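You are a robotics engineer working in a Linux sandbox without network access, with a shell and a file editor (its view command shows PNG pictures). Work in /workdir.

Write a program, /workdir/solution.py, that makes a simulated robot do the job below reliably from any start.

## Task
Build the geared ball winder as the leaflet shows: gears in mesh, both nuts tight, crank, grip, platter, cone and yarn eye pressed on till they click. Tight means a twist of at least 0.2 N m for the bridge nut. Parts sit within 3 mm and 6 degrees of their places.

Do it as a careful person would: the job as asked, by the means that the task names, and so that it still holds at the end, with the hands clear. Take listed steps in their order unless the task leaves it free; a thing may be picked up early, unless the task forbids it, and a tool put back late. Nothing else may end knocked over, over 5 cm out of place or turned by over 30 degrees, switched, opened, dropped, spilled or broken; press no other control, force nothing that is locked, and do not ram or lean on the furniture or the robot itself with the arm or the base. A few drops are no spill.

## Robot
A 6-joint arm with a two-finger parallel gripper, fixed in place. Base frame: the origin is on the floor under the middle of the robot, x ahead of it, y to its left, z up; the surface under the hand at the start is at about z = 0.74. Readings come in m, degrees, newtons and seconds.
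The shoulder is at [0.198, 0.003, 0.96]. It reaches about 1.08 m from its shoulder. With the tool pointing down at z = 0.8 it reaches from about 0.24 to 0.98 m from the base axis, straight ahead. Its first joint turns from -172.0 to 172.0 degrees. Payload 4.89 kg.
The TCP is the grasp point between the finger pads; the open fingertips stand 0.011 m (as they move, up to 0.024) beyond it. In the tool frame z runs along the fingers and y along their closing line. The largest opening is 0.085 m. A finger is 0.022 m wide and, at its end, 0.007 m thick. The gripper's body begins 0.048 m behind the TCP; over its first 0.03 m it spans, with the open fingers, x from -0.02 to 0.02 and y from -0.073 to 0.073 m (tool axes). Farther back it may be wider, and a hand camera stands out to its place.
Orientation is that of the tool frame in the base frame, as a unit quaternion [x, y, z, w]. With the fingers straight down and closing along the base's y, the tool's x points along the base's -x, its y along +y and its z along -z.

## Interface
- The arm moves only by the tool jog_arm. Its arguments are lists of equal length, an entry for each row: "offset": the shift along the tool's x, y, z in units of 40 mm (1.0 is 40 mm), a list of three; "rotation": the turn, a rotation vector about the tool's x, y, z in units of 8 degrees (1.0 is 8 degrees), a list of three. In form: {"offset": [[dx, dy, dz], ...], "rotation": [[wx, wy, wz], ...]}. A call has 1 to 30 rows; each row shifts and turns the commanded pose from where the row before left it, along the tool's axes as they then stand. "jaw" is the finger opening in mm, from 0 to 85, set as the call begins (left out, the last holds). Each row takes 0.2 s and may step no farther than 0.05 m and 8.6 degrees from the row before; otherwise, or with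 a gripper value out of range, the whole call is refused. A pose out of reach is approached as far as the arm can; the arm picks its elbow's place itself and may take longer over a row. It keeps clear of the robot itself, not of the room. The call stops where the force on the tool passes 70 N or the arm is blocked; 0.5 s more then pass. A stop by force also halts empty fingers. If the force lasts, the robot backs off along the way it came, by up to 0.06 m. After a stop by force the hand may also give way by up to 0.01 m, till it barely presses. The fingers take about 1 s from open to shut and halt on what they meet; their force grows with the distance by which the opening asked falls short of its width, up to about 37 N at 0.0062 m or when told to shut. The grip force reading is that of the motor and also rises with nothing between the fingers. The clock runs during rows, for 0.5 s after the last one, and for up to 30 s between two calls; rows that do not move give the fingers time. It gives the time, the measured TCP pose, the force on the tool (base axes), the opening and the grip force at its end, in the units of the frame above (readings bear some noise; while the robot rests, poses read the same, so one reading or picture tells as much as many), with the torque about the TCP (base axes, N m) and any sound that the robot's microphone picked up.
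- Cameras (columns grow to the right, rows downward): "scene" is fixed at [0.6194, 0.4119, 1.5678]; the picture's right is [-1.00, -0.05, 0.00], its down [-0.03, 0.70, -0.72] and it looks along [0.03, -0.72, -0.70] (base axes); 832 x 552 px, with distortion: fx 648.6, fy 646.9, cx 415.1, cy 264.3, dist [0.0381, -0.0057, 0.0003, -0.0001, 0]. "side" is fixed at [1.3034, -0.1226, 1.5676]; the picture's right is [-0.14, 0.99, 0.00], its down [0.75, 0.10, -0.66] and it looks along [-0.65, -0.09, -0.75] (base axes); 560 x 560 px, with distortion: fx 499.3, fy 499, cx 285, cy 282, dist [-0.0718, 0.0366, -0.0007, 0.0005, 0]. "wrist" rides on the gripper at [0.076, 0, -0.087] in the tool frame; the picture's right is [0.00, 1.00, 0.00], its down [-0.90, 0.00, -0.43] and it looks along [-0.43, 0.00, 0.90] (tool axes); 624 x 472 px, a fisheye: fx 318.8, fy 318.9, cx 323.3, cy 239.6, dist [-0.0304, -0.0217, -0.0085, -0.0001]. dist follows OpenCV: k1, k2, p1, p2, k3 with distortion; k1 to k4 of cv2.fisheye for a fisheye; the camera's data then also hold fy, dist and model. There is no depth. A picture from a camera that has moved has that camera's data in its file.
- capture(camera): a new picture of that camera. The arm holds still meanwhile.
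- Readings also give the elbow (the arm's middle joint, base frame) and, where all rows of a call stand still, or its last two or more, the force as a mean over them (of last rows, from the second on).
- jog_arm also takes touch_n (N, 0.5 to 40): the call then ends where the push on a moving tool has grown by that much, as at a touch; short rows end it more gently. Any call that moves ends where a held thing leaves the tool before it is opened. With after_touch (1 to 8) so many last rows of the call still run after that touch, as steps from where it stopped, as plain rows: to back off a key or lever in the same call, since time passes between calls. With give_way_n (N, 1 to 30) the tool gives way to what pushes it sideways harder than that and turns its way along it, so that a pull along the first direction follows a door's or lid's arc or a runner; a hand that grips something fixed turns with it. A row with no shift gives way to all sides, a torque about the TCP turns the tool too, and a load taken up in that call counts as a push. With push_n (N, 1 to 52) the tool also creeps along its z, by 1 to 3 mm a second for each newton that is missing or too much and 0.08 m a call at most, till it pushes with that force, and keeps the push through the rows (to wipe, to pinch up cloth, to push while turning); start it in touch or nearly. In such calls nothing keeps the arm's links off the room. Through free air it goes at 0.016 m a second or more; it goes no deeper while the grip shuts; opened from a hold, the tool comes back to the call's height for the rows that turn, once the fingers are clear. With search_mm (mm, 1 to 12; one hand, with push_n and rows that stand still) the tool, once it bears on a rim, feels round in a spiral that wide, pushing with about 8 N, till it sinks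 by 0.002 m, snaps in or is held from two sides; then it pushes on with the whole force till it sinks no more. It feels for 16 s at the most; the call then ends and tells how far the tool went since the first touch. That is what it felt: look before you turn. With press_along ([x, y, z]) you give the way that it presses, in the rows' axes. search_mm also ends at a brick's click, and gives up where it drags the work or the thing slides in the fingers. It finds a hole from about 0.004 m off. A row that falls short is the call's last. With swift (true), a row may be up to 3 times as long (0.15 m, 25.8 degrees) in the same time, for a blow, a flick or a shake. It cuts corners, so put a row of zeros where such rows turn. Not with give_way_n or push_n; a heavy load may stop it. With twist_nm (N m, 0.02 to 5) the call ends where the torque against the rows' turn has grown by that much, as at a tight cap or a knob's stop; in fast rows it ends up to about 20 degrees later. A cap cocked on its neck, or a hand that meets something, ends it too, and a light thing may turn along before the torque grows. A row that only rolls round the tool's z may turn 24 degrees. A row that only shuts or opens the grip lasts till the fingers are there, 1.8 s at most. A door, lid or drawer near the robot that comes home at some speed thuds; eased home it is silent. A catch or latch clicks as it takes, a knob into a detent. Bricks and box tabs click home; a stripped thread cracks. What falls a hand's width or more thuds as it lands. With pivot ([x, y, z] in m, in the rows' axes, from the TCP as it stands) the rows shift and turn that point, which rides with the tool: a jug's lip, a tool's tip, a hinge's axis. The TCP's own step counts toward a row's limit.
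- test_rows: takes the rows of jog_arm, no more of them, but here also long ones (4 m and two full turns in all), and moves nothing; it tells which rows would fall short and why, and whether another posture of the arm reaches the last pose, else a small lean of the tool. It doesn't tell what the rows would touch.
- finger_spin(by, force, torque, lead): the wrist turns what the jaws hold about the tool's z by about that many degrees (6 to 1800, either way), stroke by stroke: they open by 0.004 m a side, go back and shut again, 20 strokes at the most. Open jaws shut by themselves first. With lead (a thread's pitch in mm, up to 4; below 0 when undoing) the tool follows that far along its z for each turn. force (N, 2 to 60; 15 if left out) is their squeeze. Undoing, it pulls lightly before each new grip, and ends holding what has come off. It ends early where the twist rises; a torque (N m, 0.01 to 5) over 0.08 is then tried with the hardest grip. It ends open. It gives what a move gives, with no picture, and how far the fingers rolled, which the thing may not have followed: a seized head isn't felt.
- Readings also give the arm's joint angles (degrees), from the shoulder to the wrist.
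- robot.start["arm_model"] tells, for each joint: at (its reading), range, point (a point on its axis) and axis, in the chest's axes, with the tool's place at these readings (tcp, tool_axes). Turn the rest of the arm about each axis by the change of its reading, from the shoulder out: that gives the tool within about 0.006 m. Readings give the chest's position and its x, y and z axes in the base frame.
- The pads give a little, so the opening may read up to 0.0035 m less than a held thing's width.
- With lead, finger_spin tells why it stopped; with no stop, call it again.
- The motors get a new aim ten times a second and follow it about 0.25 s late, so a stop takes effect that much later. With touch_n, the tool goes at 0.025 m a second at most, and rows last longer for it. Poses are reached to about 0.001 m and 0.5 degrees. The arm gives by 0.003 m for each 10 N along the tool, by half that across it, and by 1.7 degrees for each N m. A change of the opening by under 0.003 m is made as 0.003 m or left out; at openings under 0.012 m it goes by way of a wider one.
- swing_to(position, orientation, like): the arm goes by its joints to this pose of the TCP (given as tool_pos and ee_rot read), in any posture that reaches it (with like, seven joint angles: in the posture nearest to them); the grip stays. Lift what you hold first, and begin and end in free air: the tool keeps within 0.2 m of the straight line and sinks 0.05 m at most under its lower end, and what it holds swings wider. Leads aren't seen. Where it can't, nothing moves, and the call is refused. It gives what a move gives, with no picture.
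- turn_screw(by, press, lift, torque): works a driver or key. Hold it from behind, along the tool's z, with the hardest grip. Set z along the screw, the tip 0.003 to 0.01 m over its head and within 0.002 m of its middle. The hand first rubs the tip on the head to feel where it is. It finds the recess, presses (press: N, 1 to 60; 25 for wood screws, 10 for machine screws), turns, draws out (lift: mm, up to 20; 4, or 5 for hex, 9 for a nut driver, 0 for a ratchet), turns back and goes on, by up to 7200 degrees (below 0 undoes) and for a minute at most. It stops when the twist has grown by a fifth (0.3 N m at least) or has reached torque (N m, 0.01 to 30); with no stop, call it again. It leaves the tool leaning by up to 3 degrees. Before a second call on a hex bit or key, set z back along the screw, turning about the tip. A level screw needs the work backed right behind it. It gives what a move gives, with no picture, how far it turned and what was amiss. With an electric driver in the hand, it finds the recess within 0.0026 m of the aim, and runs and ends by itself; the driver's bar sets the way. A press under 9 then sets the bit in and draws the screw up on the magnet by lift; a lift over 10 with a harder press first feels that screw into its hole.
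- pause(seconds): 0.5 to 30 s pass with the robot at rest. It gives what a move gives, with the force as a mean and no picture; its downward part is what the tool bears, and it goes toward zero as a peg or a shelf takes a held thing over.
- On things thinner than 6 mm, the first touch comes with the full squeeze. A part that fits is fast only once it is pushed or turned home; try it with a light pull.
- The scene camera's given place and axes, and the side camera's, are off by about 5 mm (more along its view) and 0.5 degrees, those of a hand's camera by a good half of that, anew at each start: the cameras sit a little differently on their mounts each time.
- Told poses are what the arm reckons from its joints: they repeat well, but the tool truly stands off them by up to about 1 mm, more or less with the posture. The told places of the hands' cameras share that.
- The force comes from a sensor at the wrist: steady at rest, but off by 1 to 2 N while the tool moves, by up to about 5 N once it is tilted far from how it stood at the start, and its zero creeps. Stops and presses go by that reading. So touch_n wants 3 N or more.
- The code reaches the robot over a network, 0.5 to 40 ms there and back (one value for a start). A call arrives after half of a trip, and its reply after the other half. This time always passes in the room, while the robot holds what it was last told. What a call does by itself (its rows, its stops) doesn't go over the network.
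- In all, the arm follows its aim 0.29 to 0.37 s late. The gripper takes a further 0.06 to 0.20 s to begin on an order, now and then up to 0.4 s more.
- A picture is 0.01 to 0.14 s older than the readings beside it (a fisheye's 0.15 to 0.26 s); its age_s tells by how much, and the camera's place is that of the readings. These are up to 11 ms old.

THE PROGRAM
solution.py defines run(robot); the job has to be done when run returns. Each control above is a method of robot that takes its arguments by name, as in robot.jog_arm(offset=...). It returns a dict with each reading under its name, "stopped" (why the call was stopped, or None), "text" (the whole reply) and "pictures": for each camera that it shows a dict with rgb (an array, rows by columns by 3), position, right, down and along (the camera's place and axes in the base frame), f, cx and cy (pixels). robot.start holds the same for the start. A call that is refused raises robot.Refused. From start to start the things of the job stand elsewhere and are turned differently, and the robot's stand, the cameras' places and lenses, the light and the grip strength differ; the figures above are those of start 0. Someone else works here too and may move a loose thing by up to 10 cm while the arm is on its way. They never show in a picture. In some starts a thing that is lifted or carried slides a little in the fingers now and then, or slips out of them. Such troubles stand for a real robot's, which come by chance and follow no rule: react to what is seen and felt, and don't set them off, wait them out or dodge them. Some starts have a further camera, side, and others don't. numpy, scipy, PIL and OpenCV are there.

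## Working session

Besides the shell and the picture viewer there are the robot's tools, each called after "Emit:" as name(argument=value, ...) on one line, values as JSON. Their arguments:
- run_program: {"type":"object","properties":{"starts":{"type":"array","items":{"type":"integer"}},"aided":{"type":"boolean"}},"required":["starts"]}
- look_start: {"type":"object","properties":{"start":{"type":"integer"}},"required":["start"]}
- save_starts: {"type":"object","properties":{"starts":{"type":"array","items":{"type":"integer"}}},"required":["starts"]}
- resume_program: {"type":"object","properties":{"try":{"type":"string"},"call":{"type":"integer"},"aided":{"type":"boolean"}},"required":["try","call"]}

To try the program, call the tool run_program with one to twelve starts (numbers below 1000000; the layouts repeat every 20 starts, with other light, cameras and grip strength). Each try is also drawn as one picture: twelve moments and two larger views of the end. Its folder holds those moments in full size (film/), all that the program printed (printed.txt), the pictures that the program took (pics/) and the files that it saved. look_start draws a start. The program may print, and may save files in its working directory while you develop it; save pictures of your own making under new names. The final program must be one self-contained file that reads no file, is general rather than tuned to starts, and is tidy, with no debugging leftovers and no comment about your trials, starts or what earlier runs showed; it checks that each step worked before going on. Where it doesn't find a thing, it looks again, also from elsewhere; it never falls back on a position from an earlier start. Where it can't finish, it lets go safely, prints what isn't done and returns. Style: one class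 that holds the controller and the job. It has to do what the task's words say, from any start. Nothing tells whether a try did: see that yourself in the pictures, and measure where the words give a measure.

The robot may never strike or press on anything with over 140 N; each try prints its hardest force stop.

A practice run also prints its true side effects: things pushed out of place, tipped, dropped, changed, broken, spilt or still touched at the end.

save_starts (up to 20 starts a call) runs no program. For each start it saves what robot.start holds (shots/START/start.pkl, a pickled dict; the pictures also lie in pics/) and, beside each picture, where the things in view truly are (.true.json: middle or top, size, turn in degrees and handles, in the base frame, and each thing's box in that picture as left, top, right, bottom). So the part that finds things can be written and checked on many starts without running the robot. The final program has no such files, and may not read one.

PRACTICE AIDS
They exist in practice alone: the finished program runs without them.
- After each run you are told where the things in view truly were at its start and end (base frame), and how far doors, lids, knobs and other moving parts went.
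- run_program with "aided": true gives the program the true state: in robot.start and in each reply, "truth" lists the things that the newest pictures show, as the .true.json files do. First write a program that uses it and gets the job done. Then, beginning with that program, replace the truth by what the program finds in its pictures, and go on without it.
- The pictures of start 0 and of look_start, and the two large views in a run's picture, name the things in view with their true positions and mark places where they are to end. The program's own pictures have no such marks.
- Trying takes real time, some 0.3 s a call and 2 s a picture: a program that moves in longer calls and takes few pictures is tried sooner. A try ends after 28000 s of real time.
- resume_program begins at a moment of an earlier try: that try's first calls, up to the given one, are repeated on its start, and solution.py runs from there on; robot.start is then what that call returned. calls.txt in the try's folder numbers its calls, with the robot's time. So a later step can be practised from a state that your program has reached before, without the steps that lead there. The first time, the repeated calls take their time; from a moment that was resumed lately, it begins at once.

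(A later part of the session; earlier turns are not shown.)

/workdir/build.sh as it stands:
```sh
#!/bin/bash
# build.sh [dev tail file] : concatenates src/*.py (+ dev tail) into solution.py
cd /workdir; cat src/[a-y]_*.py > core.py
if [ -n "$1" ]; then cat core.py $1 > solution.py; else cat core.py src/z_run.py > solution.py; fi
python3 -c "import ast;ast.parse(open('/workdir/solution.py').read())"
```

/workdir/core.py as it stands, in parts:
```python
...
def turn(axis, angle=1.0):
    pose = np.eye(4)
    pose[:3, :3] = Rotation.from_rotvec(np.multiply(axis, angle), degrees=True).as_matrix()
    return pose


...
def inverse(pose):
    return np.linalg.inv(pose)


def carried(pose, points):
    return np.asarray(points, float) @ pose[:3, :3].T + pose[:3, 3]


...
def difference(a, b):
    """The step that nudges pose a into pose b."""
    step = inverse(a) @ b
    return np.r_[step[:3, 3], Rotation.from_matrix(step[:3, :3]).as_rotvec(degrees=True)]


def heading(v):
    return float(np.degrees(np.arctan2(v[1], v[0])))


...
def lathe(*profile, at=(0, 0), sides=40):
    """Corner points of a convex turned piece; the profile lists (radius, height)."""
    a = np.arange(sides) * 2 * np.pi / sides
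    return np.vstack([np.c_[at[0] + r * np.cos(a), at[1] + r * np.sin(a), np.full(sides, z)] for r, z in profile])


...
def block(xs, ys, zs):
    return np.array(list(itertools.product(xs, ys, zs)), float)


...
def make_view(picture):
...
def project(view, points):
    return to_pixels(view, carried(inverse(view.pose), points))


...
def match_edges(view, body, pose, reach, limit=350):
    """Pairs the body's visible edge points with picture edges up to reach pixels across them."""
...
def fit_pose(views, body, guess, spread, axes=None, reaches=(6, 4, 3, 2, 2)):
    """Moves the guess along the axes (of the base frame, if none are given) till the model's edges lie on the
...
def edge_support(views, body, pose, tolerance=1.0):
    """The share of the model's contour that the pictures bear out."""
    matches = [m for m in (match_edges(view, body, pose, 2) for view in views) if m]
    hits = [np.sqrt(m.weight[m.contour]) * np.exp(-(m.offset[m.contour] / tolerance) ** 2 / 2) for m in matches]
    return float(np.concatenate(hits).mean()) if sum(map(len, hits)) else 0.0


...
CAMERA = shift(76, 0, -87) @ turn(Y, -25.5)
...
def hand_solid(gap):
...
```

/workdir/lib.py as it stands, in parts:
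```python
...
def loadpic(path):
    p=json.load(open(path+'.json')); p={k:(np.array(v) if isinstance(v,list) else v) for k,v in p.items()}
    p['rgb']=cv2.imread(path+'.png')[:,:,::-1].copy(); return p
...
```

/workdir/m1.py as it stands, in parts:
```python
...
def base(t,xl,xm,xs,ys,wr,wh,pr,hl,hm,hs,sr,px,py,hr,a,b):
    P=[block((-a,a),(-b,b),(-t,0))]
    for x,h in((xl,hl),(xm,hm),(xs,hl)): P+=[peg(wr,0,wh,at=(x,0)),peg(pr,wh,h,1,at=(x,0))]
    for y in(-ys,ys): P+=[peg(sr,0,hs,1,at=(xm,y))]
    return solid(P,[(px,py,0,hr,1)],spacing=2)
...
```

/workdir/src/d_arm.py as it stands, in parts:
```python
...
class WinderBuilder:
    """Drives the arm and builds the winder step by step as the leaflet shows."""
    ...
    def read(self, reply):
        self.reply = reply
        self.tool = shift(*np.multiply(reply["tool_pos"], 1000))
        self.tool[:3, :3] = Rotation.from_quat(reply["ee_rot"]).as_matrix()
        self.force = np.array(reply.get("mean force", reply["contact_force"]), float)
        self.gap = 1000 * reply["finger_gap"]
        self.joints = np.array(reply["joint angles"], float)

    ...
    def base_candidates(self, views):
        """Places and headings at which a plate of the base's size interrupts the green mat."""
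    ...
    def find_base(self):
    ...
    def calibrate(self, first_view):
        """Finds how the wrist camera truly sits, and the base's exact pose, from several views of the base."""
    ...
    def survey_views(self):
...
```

```bash
cd /workdir && cat src/b_kit.py src/c_see.py src/d_arm.py t_survey.py dev.py
```

```text
# ---------------------------------------------------------------- the hand and the kit

CAMERA = shift(76, 0, -87) @ turn(Y, -25.5)
MAT, TABLE = -20.0, -28.0                      # heights from the top of the winder's base
LARGE_PIN, MIDDLE_PIN, SMALL_PIN = (-59.8, 0), (9.85, 0), (52.45, 0)
STUDS = (9.85, 56), (9.85, -56)
PILLAR_HOLE = 103, -54
CRANK_PIN = 52, 0
WASHER = 1.0


def tip_reach(gap):
    """How far the fingertips stand beyond the TCP at this opening."""
    return np.sqrt(57.5 ** 2 - (gap / 2 - 5.5) ** 2) - 32.8


@lru_cache(maxsize=None)
def hand_solid(gap):
    tip, side = tip_reach(gap), gap / 2
    finger = [block((-11, 11), (side, side + 7.5), (tip - 38, tip)),
              np.vstack([block((-8, 8), (side + 7, side + 10), (tip - 14,)),
                         block((-9, 9), (side + 1, side + 16), (tip - 38, tip - 50))]),
              np.vstack([block((-19.5, 19.5), (side + 2, side + 27), (tip - 41, tip - 50)),
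                         block((-19.5, 19.5), (8, min(73, side + 52)), (-62, -88))])]
    body = [block((-20, 20), (-40, 40), (-48, -80)), lathe((40, -76), (40, -200), sides=12),
            block((-58, -30), (-17, 17), (-72, -118)), block((30, 85), (-10, 10), (-100, -125)),
            carried(CAMERA, block((-15, 15), (-15, 15), (-32, 2)))]
    return solid(finger + [carried(turn(Z, 180), piece) for piece in finger] + body, spacing=6)


def base_solid():
    pieces = [block((-120, 120), (-72, 72), (MAT + 2, 0))]
    for place, height in (LARGE_PIN, 32), (MIDDLE_PIN, 22.5), (SMALL_PIN, 32):
        pieces += [peg(10.1, 0, WASHER, at=place), peg(4, WASHER, height, 1, at=place)]
    pieces += [lathe((3, 0), (3, 36), (1.8, 39), at=place) for place in STUDS]
    return solid(pieces, [(*PILLAR_HOLE, 0, 6.25, 1)], spacing=2)


def surroundings():
    """The kit board with its pillar stand, the table and the room that the leaflet takes, in the base's frame."""
    leaflet = np.array([(x, y, z) for x in (-230, 230) for y, z in ((128, TABLE), (285, 242), (440, TABLE))])
    return [solid([block((-440, 440), (-220, 130), (TABLE, MAT))], spacing=40),
            solid([block((-900, 900), (-400, 600), (TABLE - 40, TABLE))], spacing=400),
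            solid([block((384, 416), (49, 81), (MAT, -2))], spacing=3), solid([leaflet], spacing=20)]


def gear_pieces(teeth):
    pitch = 1.5 * teeth
    tooth = np.vstack([block((pitch + r,), (-w, w), (0, 12)) for r, w in ((-4.1, 2.05), (0, 1.85), (2.3, 0.8))])
    return [lathe((pitch - 3.6, 0), (pitch - 3.6, 12), sides=60)] + around(tooth, teeth)


def nut_solid():
    flutes = [carried(turn(Z, a), lathe((13.7, 5), (13.7, 16), sides=6)) for a in (0, 30)]
    return solid([lathe((12.8, 5), (12.8, 16), sides=24), *flutes, peg(7, 0, 5)], [(0, 0, 16, 3.1, 1), (0, 0, 0, 3.1, -1)])


def crank_solid():
    arm = np.vstack([block((0,), (-8.5, 8.5), (0, 10)), peg(8.5, 0, 10, at=CRANK_PIN)])
    return solid([peg(15, 0, 16, 1.7), arm, peg(3.9, 10, 26, 1, at=CRANK_PIN)], [(0, 0, 0, 8.2, -1)])


def cone_solid():
    lean = shift(z=21.4) @ turn(Y, 11)
    return solid([peg(23, 0, 24.3, 3), carried(lean, lathe((20.1, 0), (16.6, 55.2))),
                  carried(lean, lathe((16.6, 55.2), (17.6, 60.2), (15.2, 63.8)))], [(0, 0, 0, 13.3, -1)])


def eye_solid():
    link = np.vstack([carried(turn(Y, a) @ shift(7.9), lathe((2.05, 0), sides=12)) for a in (0, 22.5)])
    ring = [carried(shift(z=24.1) @ turn(Y, 22.5 * k), link) for k in range(16)]
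    return solid([peg(9, 0, 14.2)] + ring, [(0, 0, 0, 4.2, -1)])


def kit_solids():
    bore = [(0, 0, 0, 4.4, -1)]
    bridge_holes = [(0, y, z, r, side) for y, r in ((-56, 3.4), (0, 4.5), (56, 3.4)) for z, side in ((0, -1), (8, 1))]
    return {
        "large gear": solid(gear_pieces(30) + [peg(13, 12, 26), peg(8, 26, 36, 0.7)], bore),
        "small gear": solid(gear_pieces(12) + [peg(11, 12, 26), peg(6.5, 26, 36, 0.7)], bore),
        "middle gear": solid(gear_pieces(16), bore + [(0, 0, 12, 4.4, 1)]),
        "spacer": solid([peg(9, 0, 15)], [(0, 0, 0, 3.3, -1), (0, 0, 15, 3.3, 1)]),
        "bridge": solid([block((-27, 27), (-69, 69), (0, 8))], bridge_holes),
        "nut": nut_solid(),
        "platter": solid([lathe((40, 0), (40, 5), sides=60), peg(13, 5, 21, 0.7)], [(0, 0, 0, 6.7, -1)]),
        "crank": crank_solid(),
        "cone": cone_solid(),
        "grip": solid([lathe((9.5, 0), (13.1, 28), (11, 35), (6, 38))], [(0, 0, 0, 4.2, -1)]),
        "pillar": solid([peg(6, 0, 73), peg(4, 73, 85, 1)]),
        "eye": eye_solid(),
    }


class Setback(Exception):
    pass

def kit_parts(): return []

# ---------------------------------------------------------------- the controller and the job

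class WinderBuilder:
    """Drives the arm and builds the winder step by step as the leaflet shows."""

    def __init__(self, robot):
        self.robot = robot
        self.arm = robot.start["arm_model"]
        self.chest = frame(np.multiply(robot.start["chest position"], 1000), robot.start["chest axes"][2],
                           robot.start["chest axes"][0])
        self.read(robot.start)
        self.aim, self.aim_readings = self.tool, 1      # the commanded pose, and how many readings bear it out
        self.mount = np.eye(4)                          # how the wrist camera sits off its told place
        self.base = None
        self.base_body, self.room = base_solid(), surroundings()
        self.parts = kit_parts()
        self.held, self.in_hand = None, None
        self.white = np.ones(3)

    # ------------------------------------------------------------ readings and rows

    def read(self, reply):
        self.reply = reply
        self.tool = shift(*np.multiply(reply["tool_pos"], 1000))
        self.tool[:3, :3] = Rotation.from_quat(reply["ee_rot"]).as_matrix()
        self.force = np.array(reply.get("mean force", reply["contact_force"]), float)
        self.gap = 1000 * reply["finger_gap"]
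        self.joints = np.array(reply["joint angles"], float)

    def lose_aim(self):
        """Reckons the commanded pose anew from the measured one and the give of the arm."""
        load = self.tool[:3, :3].T @ self.force * (length(self.force) > 2.5)
        self.aim, self.aim_readings = self.tool @ shift(*-load * (0.15, 0.15, 0.32)), 0

    def jog(self, poses, **options):
        """Runs one row for each pose. Returns why the arm stopped early, or None."""
        for first in range(0, len(poses), 30):
            chunk = list(poses[first:first + 30])
            steps = np.array([difference(a, b) for a, b in zip([self.aim] + chunk, chunk)]).round(5)
            self.read(self.robot.jog_arm(offset=(steps[:, :3] / 40).tolist(), rotation=(steps[:, 3:] / 8).tolist(),
                                         **options))
            if self.reply["stopped"] or "push_n" in options or "give_way_n" in options:
                self.lose_aim()
                return self.reply["stopped"]
            self.aim = chunk[-1]
            if self.aim_readings < 12 and length(self.force) < 3.5 and np.abs(steps).sum() > 3:
                self.aim_readings += 1
                self.aim = nudged(self.aim, difference(self.aim, self.tool) / self.aim_readings)
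        return None

    @staticmethod
    def line(start, goal, step=40.0, swing=7.5):
        way = difference(start, goal)
        count = int(max(1, np.ceil(length(way[:3]) / step), np.ceil(length(way[3:]) / swing)))
        return [nudged(start, way * k / count) for k in range(1, count + 1)]

    def move(self, goal, step=40.0, **options):
        return self.jog(self.line(self.aim, goal, step), **options)

    def wait(self, rows=2, **options):
        return self.jog([self.aim] * rows, **options)

    def set_jaw(self, gap):
        self.wait(3 + int(abs(gap - self.gap) / 15), jaw=float(np.clip(gap, 0, 85)))

    def look(self):
        """A picture of the wrist camera, taken at rest."""
        self.wait(1)
        view = make_view(self.robot.capture(camera="wrist")["pictures"]["wrist"])
        view.told, view.pose = view.pose, view.pose @ self.mount
        view.covers = [(hand_solid(round(self.gap)), self.tool)]
        return view

    # ------------------------------------------------------------ kinematics and travel

    def linkage(self, joints):
        """The joints' points and axes and the tool's pose at these joint angles."""
        pose, points, axes = self.chest, [], []
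        for point, axis, angle in zip(np.multiply(self.arm["point"], 1000), self.arm["axis"], joints - self.arm["at"]):
            points.append(carried(pose, point))
            axes.append(pose[:3, :3] @ axis)
            pose = pose @ shift(*point) @ turn(axis, angle) @ shift(*-point)
        tool = frame(np.multiply(self.arm["tcp"], 1000), self.arm["tool_axes"][2], self.arm["tool_axes"][0])
        return np.array(points), np.array(axes), pose @ tool

    def posture(self, goal, margin=6.0):
        """Joint angles that reach the pose in the arm's starting posture, or None."""
        joints = np.array(self.arm["at"], float)
        joints[0] += wrapped(heading(goal[:3, 3]) - heading(self.arm["tcp"]))
        for _ in range(30):
            points, axes, tool = self.linkage(joints)
            facing = inverse(tool) @ goal
            joints[-1] += heading([facing[0, 0] + facing[1, 1], facing[1, 0] - facing[0, 1]])
            tool = self.linkage(joints)[2]
            error = difference(tool, goal)
            if length(error) < 0.1:
                joints[-1] = wrapped(joints[-1])
                low, high = np.array(self.arm["range"]).T
                fits = (low == high) | ((joints > low + margin) & (joints < high - margin))
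                return joints if fits.all() else None
            slopes = np.vstack([np.cross(axes, tool[:3, 3] - points).T * np.pi / 180, axes.T])
            step = np.linalg.lstsq(slopes, (error.reshape(2, 3) @ tool[:3, :3].T).ravel(), rcond=1e-3)[0]
            joints += step * min(1.0, 20 / np.abs(step).max())
        return None

    def obstacles(self, without=()):
        things = [(body, self.base) for body in [self.base_body] + self.room]
        return things + [(p.body, p.pose) for p in self.parts
                         if p.pose is not None and p is not self.held and not any(p is other for other in without)]

    def clearance(self, movers, without=(), far=15.0):
        """The least distance from the movers, given as (body, pose), to all else that is known."""
        for other, other_pose in self.obstacles(without):
            for body, pose in movers:
                far = distance_between(body, pose, other, other_pose, far)
        return far

    def reachable(self, goal):
        """Whether the arm reaches the pose with its wrist and forearm clear of the room."""
        joints = self.posture(goal)
        if joints is None:
            return False
        points = carried(inverse(self.base), self.linkage(joints)[0][3:])
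        links = np.vstack([np.linspace(a, b, 6) for a, b in zip(points, points[1:])][:2])
        return all(piece_distances(body, links).min() > 68 for body in self.room)

    def movers(self, tool):
        return [(hand_solid(round(self.gap)), tool)] + ([(self.held.body, tool @ self.in_hand)] if self.held else [])

    def route(self, goal, height):
        """Up to the height, across with the wrist turning as its joints allow, and down to the goal."""
        start, end = (shift(z=max(0, height - pose[2, 3])) @ pose for pose in (self.aim, goal))
        first, last = self.posture(start, -20), self.posture(end, 0)
        if first is None or last is None:
            return None
        first[-1] = self.joints[-1] + wrapped(first[-1] - self.joints[-1])
        count = int(max(length(end[:3, 3] - start[:3, 3]) / 20, np.abs(last - first)[-3:].sum() / 7)) + 1
        across = [self.linkage(joints)[2] for joints in np.linspace(first, last, count + 1)[1:-1]]
        for pose, place in zip(across, np.linspace(start[:3, 3], end[:3, 3], count + 1)[1:]):
            pose[:3, 3] = place
        return self.line(self.aim, start, 20) + across + [end] + self.line(end, goal, 20)

    def travel(self, goal):
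        """Goes to the pose by the lowest route that keeps clear of everything known."""
        needed = min(self.clearance(self.movers(pose), far=13.0) for pose in (self.aim, goal)) - 1
        lowest = min(self.aim[2, 3], goal[2, 3])
        routes = []
        for rise in 0, 15, 30, 50, 75, 100, 130, 170, 220:
            route = self.route(goal, lowest + rise)
            if route:
                routes.append(route)
                if all(self.clearance(self.movers(pose), far=13.0) >= needed for pose in route):
                    break
        if not routes:
            raise Setback("the arm does not reach there")
        rows = [self.aim]
        for pose, following in zip(routes[-1], routes[-1][1:] + [None]):
            step = None if following is None else difference(rows[-1], following)
            if step is None or length(step[:3]) > 42 or length(step[3:]) > 8:
                rows += self.line(rows[-1], pose, 45, 8.4)
        stopped = self.jog(rows[1:])
        if stopped:
            raise Setback(f"the arm was stopped on its way ({stopped})")

    def viewpoint(self, target, distance, side=0.0, slant=25.5):
        """The tool pose from which the camera sees the target, from the robot's side turned by side degrees."""
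        toward = level(heading(-target) + side)
        tool = frame((0, 0, 0), -Z, toward) @ turn(Y, 25.5 - slant)
        return shift(*target - carried(tool @ CAMERA, (25, 0, distance))) @ tool

    # ------------------------------------------------------------ finding the base

    def base_candidates(self, views):
        """Places and headings at which a plate of the base's size interrupts the green mat."""
        grid = np.dstack([*np.meshgrid(np.arange(-200, 1200, 4.0), np.arange(-1100, 1100, 4.0)), np.full((550, 350), 762)])
        green, seen = 0, 0.01
        for view in views:
            pixels = project(view, grid)
            red, level_green, blue = np.moveaxis(sample(cv2.blur(view.rgb, (3, 3)), pixels), 2, 0)
            inside = in_picture(view, pixels)
            green = green + inside * np.clip((level_green - np.maximum(red, blue)) / (level_green + 10) / 0.12, 0, 1)
            seen = seen + inside
        green = np.float32(green / seen)
        found = []
        for angle in range(0, 180, 3):
            x, y = np.abs(np.moveaxis(np.dstack(np.mgrid[-180:181:4, -180:181:4][::-1]) @ turn(Z, angle)[:2, :2], 2, 0))
            plate = (x < 120) & (y < 72)
            rim = (x < 146) & (y < 98) & ~plate
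            score = cv2.filter2D(green, -1, np.float32(rim / rim.sum() - 2 * plate / plate.sum()))
            best = np.unravel_index(score.argmax(), score.shape)
            found.append((score[best], shift(*grid[best][:2], 768) @ turn(Z, angle)))
        return max(found, key=lambda item: item[0])

    def find_base(self):
        views = [make_view(picture) for name, picture in self.robot.start["pictures"].items() if name != "wrist"]
        for attempt in range(4):
            score, self.base = self.base_candidates(views)
            if self.base[:3, 1] @ self.base[:3, 3] < 0:
                self.base = self.base @ turn(Z, 180)
            if score > 0.25:
                self.travel(self.viewpoint(self.base[:3, 3], 300, slant=10))
                view = self.look()
                centre = self.base_candidates([view])[1]
                poses = [fit_pose([view], self.base_body, centre @ turn(Z, a), (6, 6, 5, 0, 0, 3), reaches=(12, 8, 6, 4, 3, 2))
                         for a in (0, 180)]
                self.base = max(poses, key=lambda pose: edge_support([view], self.base_body, pose))
                if edge_support([view], self.base_body, self.base) > 0.5:
                    return view
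            self.move(shift(z=max(0, 1120 - self.aim[2, 3])) @ self.aim)
            swing = turn(Z, (-1) ** attempt * 20 * (attempt + 1))
            self.jog(self.line(self.aim, swing @ self.aim))
            views = [make_view(self.robot.capture(camera="scene")["pictures"]["scene"]), self.look()]
        raise Setback("the winder's base was not found")

    def feel_base(self):
        """The height of the base's top, by a light touch of the fingertips."""
        self.set_jaw(20)
        above = frame(carried(self.base, (-85, -40, tip_reach(20) + 10)), -Z, -self.base[:3, 1])
        self.travel(above)
        touched = self.move(shift(z=-20) @ above, 1.5, touch_n=4)
        height = self.tool[2, 3] - tip_reach(self.gap)
        self.move(above)
        self.set_jaw(85)
        if not touched:
            raise Setback("the base's top was not felt where it is seen")
        return height

    def calibrate(self, first_view):
        """Finds how the wrist camera truly sits, and the base's exact pose, from several views of the base."""
        views = [first_view]
        for side, slant in (-80, 30), (0, 50), (80, 30), (130, 15), (0, 0):
            goal = self.viewpoint(self.base[:3, 3], 210, side, slant)
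            if self.reachable(goal):
                self.travel(goal)
                views.append(self.look())
        height = self.feel_base()
        total = np.zeros(12)
        start = shift(z=height - self.base[2, 3]) @ self.base
        total[8] = self.base[2, 3] - height
        for reach in 10, 8, 6, 4, 3, 2, 2:
            rows = []
            for view in views:
                view.pose = nudged(view.told, total[:6])
                match = match_edges(view, self.base_body, nudged(start, total[6:]), reach, 600)
                if match:
                    def seen(step):
                        return inverse(nudged(view.told, (total + step)[:6])) @ nudged(start, (total + step)[6:])
                    rows.append((*edge_rows(view, match, seen, 12), match.weight))
            firmness = 3 if reach > 6 else 0.005
            total += robust_step(rows, reach / 4, -total, [3, 3, 4, 0.4, 0.4, 0.4, 9, 9, firmness, 0.002, 0.002, 3])
        self.mount, self.base = nudged(np.eye(4), total[:6]), nudged(start, total[6:])
        return views

    def survey_views(self):
        views = []
        for x, y in (-330, -110), (-330, 40), (-130, 40), (-130, -110), (110, -110), (150, 40), (330, 60), (330, -110), (490, -90), (490, 70):
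            target = carried(self.base, (x, y, MAT))
            goal = self.viewpoint(target, 250, wrapped(heading(-self.base[:3, 1]) - heading(-target)), 15)
            if self.reachable(goal):
                self.travel(goal)
                views.append(self.look())
        return views

def pack(v): return dict(rgb=v.rgb.astype(np.uint8),pose=v.pose,told=v.told,focal=v.focal,centre=v.centre,dist=v.dist,fisheye=v.fisheye,tool=v.covers[0][1])
def run(robot):
    import pickle,time
    np.set_printoptions(precision=2,suppress=True)
    t=time.time(); b=WinderBuilder(robot); v=b.find_base(); print('first',b.base[:3,3],heading(b.base[:3,0]))
    cv=b.calibrate(v); print('cal',b.base[:3,3],round(heading(b.base[:3,0]),2),difference(np.eye(4),b.mount),[round(edge_support([v],b.base_body,b.base),2) for v in cv])
    sv=b.survey_views(); print(len(sv),round(time.time()-t))
    pickle.dump(dict(base=b.base,cal=[pack(v) for v in cv],survey=[pack(v) for v in sv]),open('survey.pkl','wb'))
import sys,pickle,json,time
sys.path.insert(0,'/workdir')
exec(open('/workdir/core.py').read())
from scipy.spatial import cKDTree
np.set_printoptions(precision=2,suppress=True,linewidth=170)
def crop(view,Xc,half,N=400,draw=(),gain=1.4):
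    Xc=np.asarray(Xc,float); F=frame(view.pose[:3,3],Xc-view.pose[:3,3],view.pose[:3,0]); D=length(Xc-view.pose[:3,3])
    g=np.linspace(-half,half,N); gx,gy=np.meshgrid(g,g)
    m=project(view,carried(F,np.dstack([gx,gy,gx*0+D]))).astype(np.float32)
    im=cv2.remap(view.rgb[:,:,::-1].copy(),m,None,cv2.INTER_CUBIC)
    im=(255*(im.clip(0,255)/255.)**(1/gain)).astype(np.uint8)
    for body,pose in draw:
        pts,_,con=visible_edges(body,carried(inverse(pose),view.pose[:3,3]),1500)
        q=carried(inverse(F)@pose,pts); q=(q[:,:2]/q[:,2:]*D+half)/(2*half)*(N-1)
        for (x,y),c in zip(q,con): cv2.circle(im,(int(x*16),int(y*16)),14,(255,0,255) if c else (255,255,0),-1,cv2.LINE_AA,4)
    return im
def grid(ims,n):
    ims=list(ims)
    while len(ims)%n: ims.append(ims[0]*0)
    return np.vstack([np.hstack(ims[i:i+n]) for i in range(0,len(ims),n)])
def shape_fit(make,par,free,views,pose,spread,cam=False,its=(5,4,3,2,2,2)):
    """dev: fits pose, shape numbers and (cam) the camera's mount"""
    par=dict(par); mount=np.eye(4); raw=[v.pose.copy() for v in views]
    for reach in its:
        body=make(**par); moved=[]
        for k in free:
            b=make(**{**par,k:par[k]+0.1}); moved.append((b,cKDTree(np.c_[b.points,3*abs(b.tangents)])))
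        own=cKDTree(body.points); rows=[]
        for v,r in zip(views,raw):
            v.pose=r@mount; m=match_edges(v,body,pose,reach,900)
            if not m: continue
            f=lambda s: inverse(nudged(v.pose,s[6:]))@shift(*pose[:3,3]+s[:3])@turn(s[3:6])@shift(*-pose[:3,3])@pose
            e,J=edge_rows(v,m,f,12); tg=body.tangents[own.query(m.points)[1]]
            for b,t in moved:
                d=b.points[t.query(np.c_[m.points,3*abs(tg)])[1]]-m.points; d-=tg*np.sum(d*tg,1,keepdims=True); d[np.linalg.norm(d,axis=1)>0.25]=0
                J=np.c_[J,np.sum((project(v,carried(pose,m.points+d))-project(v,carried(pose,m.points)))*m.across,1)/0.1]
            rows.append((e,J,m.weight))
        s=robust_step(rows,reach/4,np.zeros(12+len(free)),np.r_[np.add(spread,1e-4),[3,3,3,.5,.5,.5] if cam else [1e-4]*6,[.5]*len(free)])
        pose=shift(*pose[:3,3]+s[:3])@turn(s[3:6])@shift(*-pose[:3,3])@pose; mount=nudged(mount,s[6:12])
        for k,d in zip(free,s[12:]): par[k]=round(float(par[k]+d),2)
    for v,r in zip(views,raw): v.pose=r@mount
    return pose,par,mount
```

```bash
cd /workdir && cat lib.py | head -40; ls runs/007_start3 runs/007_start3/pics; cat runs/007_start3/calls.txt | head -40; cat runs/007_start3/pics/*wrist.json | head -c 900
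```

```text
import numpy as np, cv2, time, pickle, json
from scipy.spatial.transform import Rotation as Rot
def unit(v):
    v=np.asarray(v,float); return v/np.linalg.norm(v)
def rays(pic,uv):
    uv=np.asarray(uv,float).reshape(-1,1,2)
    K=np.array([[pic['f'],0,pic['cx']],[0,pic.get('fy',pic['f']),pic['cy']],[0,0,1]])
    d=np.asarray(pic.get('dist',np.zeros(5)),float)
    n=(cv2.fisheye.undistortPoints(uv,K,d) if pic.get('model')=='fisheye' else cv2.undistortPoints(uv,K,d)).reshape(-1,2)
    r=n[:,:1]*np.asarray(pic['right'])+n[:,1:]*np.asarray(pic['down'])+np.asarray(pic['along'])
    return r/np.linalg.norm(r,axis=1,keepdims=True)
def onz(pic,uv,z):
    r=rays(pic,uv); o=np.asarray(pic['position']); return o+r*((z-o[2])/r[:,2:])
def proj(pic,P):
    P=np.asarray(P,float); sh=P.shape[:-1]
    q=(P.reshape(-1,3)-pic['position'])@np.array([pic['right'],pic['down'],pic['along']]).T
    d=pic['dist']
    if pic['model']=='fisheye':
        r=np.hypot(q[:,0],q[:,1])+1e-12; t=np.arctan2(r,q[:,2]); t2=t*t
        s=t*(1+t2*(d[0]+t2*(d[1]+t2*(d[2]+t2*d[3]))))/r; x,y=q[:,0]*s,q[:,1]*s
    else:
        x,y=q[:,0]/q[:,2],q[:,1]/q[:,2]; r2=x*x+y*y; k=1+r2*(d[0]+r2*(d[1]+r2*d[4]))
        x,y=x*k+2*d[2]*x*y+d[3]*(r2+2*x*x),y*k+d[2]*(r2+2*y*y)+2*d[3]*x*y
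    return np.stack([x*pic['f']+pic['cx'],y*pic['fy']+pic['cy']],-1).reshape(*sh,2)
def tri(obs):
    A=np.zeros((3,3));b=np.zeros(3)
    for pic,uv in obs:
        r=rays(pic,uv)[0];M=np.eye(3)-np.outer(r,r);A+=M;b+=M@pic['position']
    return np.linalg.solve(A,b)
def loadpic(path):
    p=json.load(open(path+'.json')); p={k:(np.array(v) if isinstance(v,list) else v) for k,v in p.items()}
    p['rgb']=cv2.imread(path+'.png')[:,:,::-1].copy(); return p
def down(yaw,pitch=0):
    """tool x points along azimuth yaw (deg); pitch>0 swings the fingers away from tool x"""
    a=np.radians(yaw); x=np.array([np.cos(a),np.sin(a),0]); z=np.array([0,0,-1.]); y=np.cross(z,x)
    return np.stack([x,y,z],1)@Rot.from_rotvec([0,-np.radians(pitch),0]).as_matrix()
class Arm:
    def __init__(s,robot):
        s.r=robot; s.take(robot.start)
    def take(s,o):
runs/007_start3:
calls.txt
film
film.png
pics
printed.txt
solution.py

runs/007_start3/pics:
000_scene.json
000_scene.png
000_side.json
000_side.png
000_wrist.json
000_wrist.png
004_wrist.json
004_wrist.png
008_scene.json
008_scene.png
010_wrist.json
010_wrist.png
014_wrist.json
014_wrist.png
018_scene.json
018_scene.png
020_wrist.json
020_wrist.png
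024_wrist.json
024_wrist.png
028_scene.json
028_scene.png
030_wrist.json
030_wrist.png
034_wrist.json
034_wrist.png
038_scene.json
038_scene.png
040_wrist.json
040_wrist.png
1 4.8 s jog_arm
2 5.7 s jog_arm
3 5.7 s capture
4 9.7 s jog_arm
5 11.7 s jog_arm
6 11.8 s capture
7 12.7 s jog_arm
8 12.8 s capture
9 17.6 s jog_arm
10 18.4 s jog_arm
11 18.5 s capture
12 22.8 s jog_arm
13 25.9 s jog_arm
14 25.9 s capture
15 26.8 s jog_arm
16 26.8 s capture
17 32.7 s jog_arm
18 33.6 s jog_arm
19 33.6 s capture
20 37.7 s jog_arm
21 42.6 s jog_arm
22 42.7 s capture
23 44.4 s jog_arm
24 44.5 s capture
25 51.5 s jog_arm
26 52.3 s jog_arm
27 52.4 s capture
28 56.4 s jog_arm
29 60.4 s jog_arm
30 60.5 s capture
31 61.4 s jog_arm
32 61.4 s capture
{"position": [0.3948, -0.4016, 1.1081], "right": [-0.0003, 1.0, 0.0003], "down": [0.9027, 0.0001, 0.4305], "along": [0.4305, 0.0004, -0.9027], "f": 318.8, "cx": 323.3, "cy": 239.6, "fy": 318.9, "dist": [-0.0304, -0.0217, -0.0085, -0.0001], "model": "fisheye", "age_s": 0.195}{"position": [0.5159, -0.3145, 1.0677], "right": [0.5175, 0.8557, -0.0001], "down": [0.8421, -0.5093, 0.177], "along": [0.1515, -0.0916, -0.9842], "f": 318.8, "cx": 323.3, "cy": 239.6, "fy": 318.9, "dist": [-0.0304, -0.0217, -0.0085, -0.0001], "model": "fisheye", "age_s": 0.169}{"position": [0.5927, -0.1196, 1.2244], "right": [0.1943, 0.9809, 0.0018], "down": [0.9661, -0.1918, 0.1728], "along": [0.1698, -0.0318, -0.9849], "f": 318.8, "cx": 323.3, "cy": 239.6, "fy": 318.9, "dist": [-0.0304, -0.0217, -0.0085, -0.0001], "model": "fisheye", "age_s": 0.194}{"position": [0.5122, -0.3151, 1.0675], "right": [0.5195, 0.8545, -
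```

```bash
cd /workdir && cat > d1.py <<'E'
exec(open('dev.py').read())
import lib
st=pickle.load(open('shots/3/start.pkl','rb'))
class R: start=st
b=WinderBuilder(R)
v=make_view(lib.loadpic('runs/007_start3/pics/004_wrist'))
tool=v.pose@inverse(CAMERA); v.covers=[(hand_solid(85),tool)]
sc,c=b.base_candidates([v]); print(sc,c[:3,3],heading(c[:3,0]))
print([t for t in json.load(open('shots/3/pics/000_scene.true.json')) if 'base' in str(t)][:1] if True else 0)
im=v.rgb[:,:,::-1].astype(np.uint8).copy()
for a in 0,180:
    p=fit_pose([v],b.base_body,c@turn(Z,a),(6,6,5,0,0,3),reaches=(12,8,6,4,3,2))
    print(p[:3,3],heading(p[:3,0]),edge_support([v],b.base_body,p))
    m=match_edges(v,b.base_body,p,2)
    print(None if m is None else len(m.points))
im=cv2.resize(im,None,fx=2,fy=2)
for x,y in project(v,carried(p,b.base_body.points)): cv2.circle(im,(int(2*x),int(2*y)),1,(255,0,255),-1)
cv2.imwrite('v/a.png',im)
E
ls shots/3 shots/3/pics; python3 d1.py
```

```text
shots/3:
pics
start.pkl

shots/3/pics:
000_scene.json
000_scene.png
000_scene.true.json
000_side.json
000_side.png
000_side.true.json
000_wrist.json
000_wrist.png
000_wrist.true.json
0.81475747 [ 532. -324.  768.] 45.00000000000001
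[]
[ 532. -324.  768.] 45.00000000000001 0.0
None
[ 532. -324.  768.] -135.0 0.0
None
```

View /workdir/v/a.png

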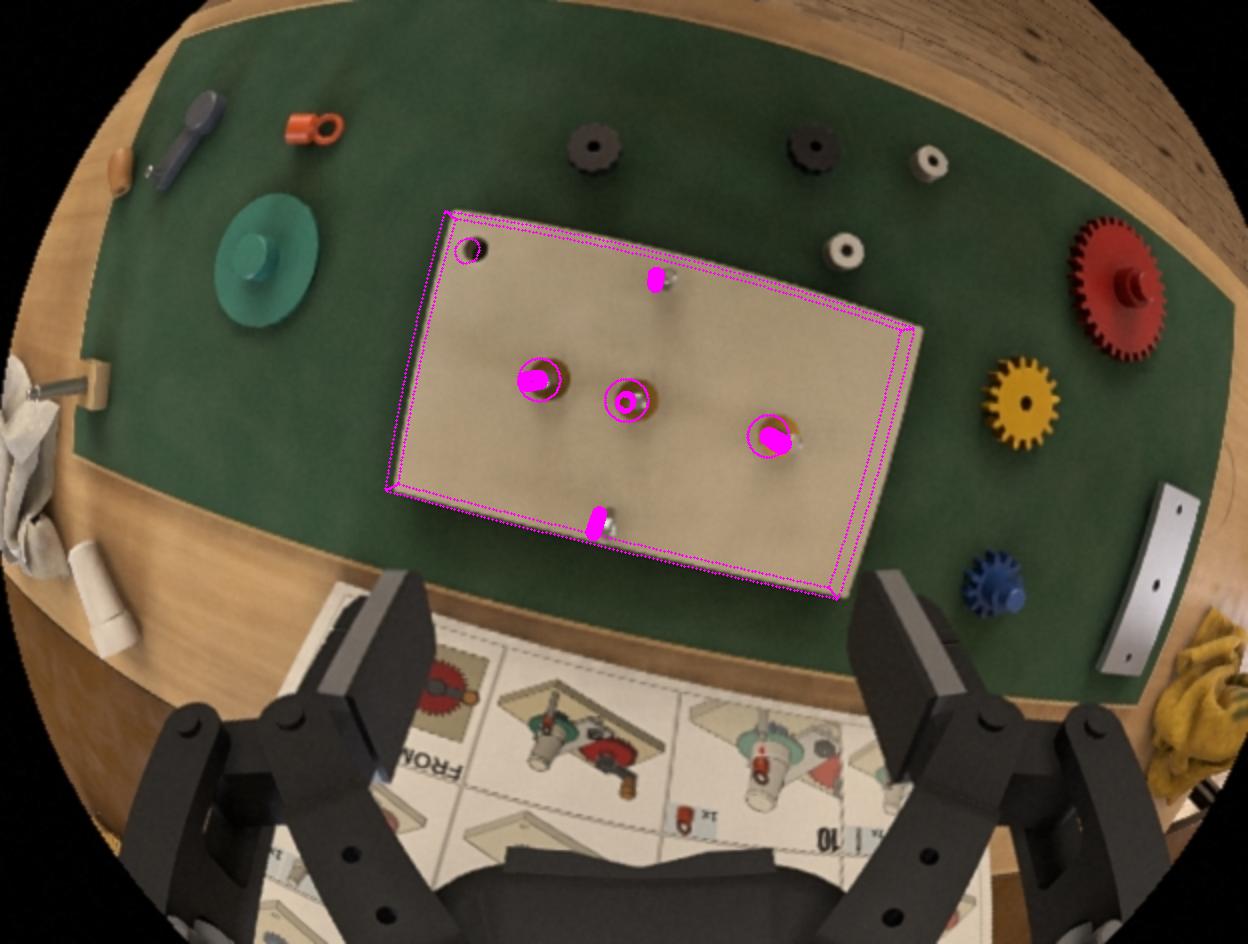

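```bash
cd /workdir && python3 - <<'E'
s=open('src/b_kit.py').read()
s=s.replace('''def hand_solid(gap):
    tip''','''def hand_solid(gap, camera=True):
    tip''')
s=s.replace('''    body = [block((-20, 20), (-40, 40), (-48, -80)), lathe((40, -76), (40, -200), sides=12),
            block((-58, -30), (-17, 17), (-72, -118)), block((30, 85), (-10, 10), (-100, -125)),
            carried(CAMERA, block((-15, 15), (-15, 15), (-32, 2)))]
''','''    body = [block((-20, 20), (-40, 40), (-48, -80)), lathe((40, -76), (40, -200), sides=12),
            block((-58, -30), (-17, 17), (-72, -118))]
    if camera:
        body += [block((30, 85), (-10, 10), (-100, -125)), carried(CAMERA, block((-15, 15), (-15, 15), (-32, 2)))]
''')
open('src/b_kit.py','w').write(s)
s=open('src/d_arm.py').read()
s=s.replace("view.covers = [(hand_solid(round(self.gap)), self.tool)]","view.covers = [(hand_solid(round(self.gap), False), self.tool)]")
open('src/d_arm.py','w').write(s)
E
./build.sh t_survey.py; sed -i 's/hand_solid(85)/hand_solid(85,False)/' d1.py; python3 d1.py
```

```text
0.81475747 [ 532. -324.  768.] 45.00000000000001
[]
[ 533.27 -319.88  769.19] 45.07814702992626 0.5556864000992706
335
[ 533.51 -319.71  769.06] -134.95433573038213 0.9139806720923469
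321
```

Emit:
run_program(starts=[3])

```text
start 3: the program ran to its end; ended at 73 s after 53 calls; force stops 0; side effects: none; picture: runs/008_start3/film.png
truly, at the start (base frame, m): large gear middle [0.618, -0.021, 0.766], turned 58.0 degrees; middle gear middle [0.64, -0.138, 0.754], turned -135.0 degrees; small gear middle [0.728, -0.2, 0.766], turned 38.0 degrees; gear bridge middle [0.817, -0.074, 0.76], turned -135.0 degrees; bridge spacer middle [0.519, -0.197, 0.755], turned -73.0 degrees; bridge spacer middle [0.498, -0.122, 0.755], turned -72.0 degrees; guide pillar middle [0.301, -0.647, 0.792], turned -135.0 degrees; bridge nut middle [0.411, -0.278, 0.756], turned -153.0 degrees; bridge nut middle [0.465, -0.18, 0.756], turned -49.0 degrees; winder crank middle [0.211, -0.487, 0.761], turned 105.0 degrees; crank grip middle [0.172, -0.552, 0.76], turned -87.0 degrees; cone platter middle [0.343, -0.465, 0.758], turned -57.0 degrees; winding cone middle [0.425, -0.751, 0.761], turned -103.0 degrees; yarn eye middle [0.295, -0.398, 0.756], turned 141.0 degrees; ball winder base middle [0.537, -0.318, 0.777], turned -135.0 degrees; ball winder kit board middle [0.506, -0.286, 0.753], turned -135.0 degrees
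truly, at the end (base frame, m): large gear middle [0.618, -0.021, 0.766], turned 58.0 degrees; middle gear middle [0.64, -0.138, 0.754], turned -135.0 degrees; small gear middle [0.728, -0.2, 0.766], turned 38.0 degrees; gear bridge middle [0.817, -0.074, 0.76], turned -135.0 degrees; bridge spacer middle [0.519, -0.197, 0.755], turned -73.0 degrees; bridge spacer middle [0.498, -0.122, 0.755], turned -72.0 degrees; guide pillar middle [0.301, -0.647, 0.792], turned -135.0 degrees; bridge nut middle [0.411, -0.278, 0.756], turned -153.0 degrees; bridge nut middle [0.465, -0.18, 0.756], turned -49.0 degrees; winder crank middle [0.211, -0.487, 0.761], turned 105.0 degrees; crank grip middle [0.172, -0.552, 0.76], turned -87.0 degrees; cone platter middle [0.343, -0.465, 0.758], turned -57.0 degrees; winding cone middle [0.425, -0.751, 0.761], turned -103.0 degrees; yarn eye middle [0.295, -0.398, 0.756], turned 141.0 degrees; cream napkin middle [0.272, -0.826, 0.762], its own corners [[0.38, -0.835, 0.741], [0.266, -0.893, 0.741], [0.202, -0.919, 0.741], [0.289, -0.766, 0.785]], 24% lying open
first [ 533.56 -319.69  769.22] -134.9441929396465
cal [ 537.36 -319.2   768.46] -134.91 [ 0.62  0.04  0.53 -0.51  0.31  0.01] [0.92, 0.92, 0.91, 0.91, 0.95, 0.92]
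10 36
```

```bash
cd /workdir && cat > t_survey.py <<'E'

def pack(v): return dict(rgb=v.rgb.astype(np.uint8),pose=v.pose,told=v.told,focal=v.focal,centre=v.centre,dist=v.dist,fisheye=v.fisheye,tool=v.covers[0][1])
def run(robot):
    import pickle,time,traceback
    np.set_printoptions(precision=2,suppress=True)
    truth=list(robot.start.get('truth',[]))
    try:
        t=time.time(); b=WinderBuilder(robot); v=b.find_base()
        cv=b.calibrate(v); print('cal',b.base[:3,3],round(heading(b.base[:3,0]),2),difference(np.eye(4),b.mount),min(round(edge_support([v],b.base_body,b.base),2) for v in cv))
        sv=b.survey_views(); print(len(sv),round(time.time()-t))
        pickle.dump(dict(base=b.base,cal=[pack(v) for v in cv],survey=[pack(v) for v in sv],truth=truth),open('survey.pkl','wb'))
    except Exception: print(traceback.format_exc()[-300:])
E
./build.sh t_survey.py; python3 -c "
import pickle
st=pickle.load(open('shots/3/start.pkl','rb')); print(st.keys())
import json; print(json.load(open('shots/3/pics/000_scene.true.json')))" | head -c 2500
```

```text
dict_keys(['stopped', 'text', 'clock', 'tool_pos', 'ee_rot', 'contact_force', 'torque', 'finger_gap', 'finger_force', 'joint angles', 'elbow', 'chest position', 'chest axes', 'pictures', 'arm_model'])
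{'time_s': 0.0, 'things': [{'name': 'large gear', 'centre': [0.618, -0.021, 0.766], 'size': [0.095, 0.094, 0.036], 'yaw': 58.0, 'tilt': 0, 'foot_top_z': [0.748, 0.784], 'box': [330, 414, 399, 484]}, {'name': 'middle gear', 'centre': [0.64, -0.138, 0.754], 'size': [0.053, 0.053, 0.012], 'yaw': -135.0, 'tilt': 0, 'foot_top_z': [0.748, 0.76], 'box': [312, 363, 348, 399]}, {'name': 'small gear', 'centre': [0.728, -0.2, 0.766], 'size': [0.041, 0.041, 0.036], 'yaw': 38.0, 'tilt': 0, 'foot_top_z': [0.748, 0.784], 'box': [250, 348, 279, 375]}, {'name': 'gear bridge', 'centre': [0.817, -0.074, 0.76], 'size': [0.054, 0.138, 0.008], 'yaw': -135.0, 'tilt': 0, 'foot_top_z': [0.756, 0.764], 'box': [158, 415, 267, 496]}, {'name': 'bridge spacer', 'centre': [0.519, -0.197, 0.755], 'size': [0.018, 0.018, 0.015], 'yaw': -73.0, 'tilt': 0, 'foot_top_z': [0.748, 0.763], 'box': [392, 322, 403, 336]}, {'name': 'bridge spacer', 'centre': [0.498, -0.122, 0.755], 'size': [0.018, 0.018, 0.015], 'yaw': -72.0, 'tilt': 0, 'foot_top_z': [0.748, 0.763], 'box': [419, 358, 431, 373]}, {'name': 'guide pillar', 'centre': [0.301, -0.647, 0.792], 'size': [0.012, 0.012, 0.085], 'yaw': -135.0, 'tilt': 0, 'foot_top_z': [0.75, 0.835], 'box': [433, 98, 439, 129]}, {'name': 'bridge nut', 'centre': [0.411, -0.278, 0.756], 'size': [0.027, 0.027, 0.016], 'yaw': -153.0, 'tilt': 0, 'foot_top_z': [0.748, 0.764], 'box': [437, 266, 453, 282]}, {'name': 'bridge nut', 'centre': [0.465, -0.18, 0.756], 'size': [0.027, 0.027, 0.016], 'yaw': -49.0, 'tilt': 0, 'foot_top_z': [0.748, 0.764], 'box': [424, 318, 442, 337]}, {'name': 'winder crank', 'centre': [0.211, -0.487, 0.761], 'size': [0.077, 0.03, 0.026], 'yaw': 105.0, 'tilt': 0, 'foot_top_z': [0.748, 0.774], 'box': [491, 156, 521, 188]}, {'name': 'crank grip', 'centre': [0.172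, -0.552, 0.76], 'size': [0.026, 0.026, 0.038], 'yaw': -87.0, 'tilt': 83, 'foot_top_z': [0.741, 0.779], 'box': [500, 139, 521, 153]}, {'name': 'cone platter', 'centre': [0.343, -0.465, 0.758], 'size': [0.08, 0.08, 0.021], 'yaw': -57.0, 'tilt': 0, 'foot_top_z': [0.748, 0.769], 'box': [424, 180, 467, 211]}, {'name': 'winding cone', 'centre': [0.425, -0.751, 0.761], 'size': [0.052, 0.046, 0.087], 'yaw': -103.0, 'tilt': 92, 'foot_top_z': [0.731, 0.791], 'box': [343, 100, 385, 123]}, {'name': 'yarn
```

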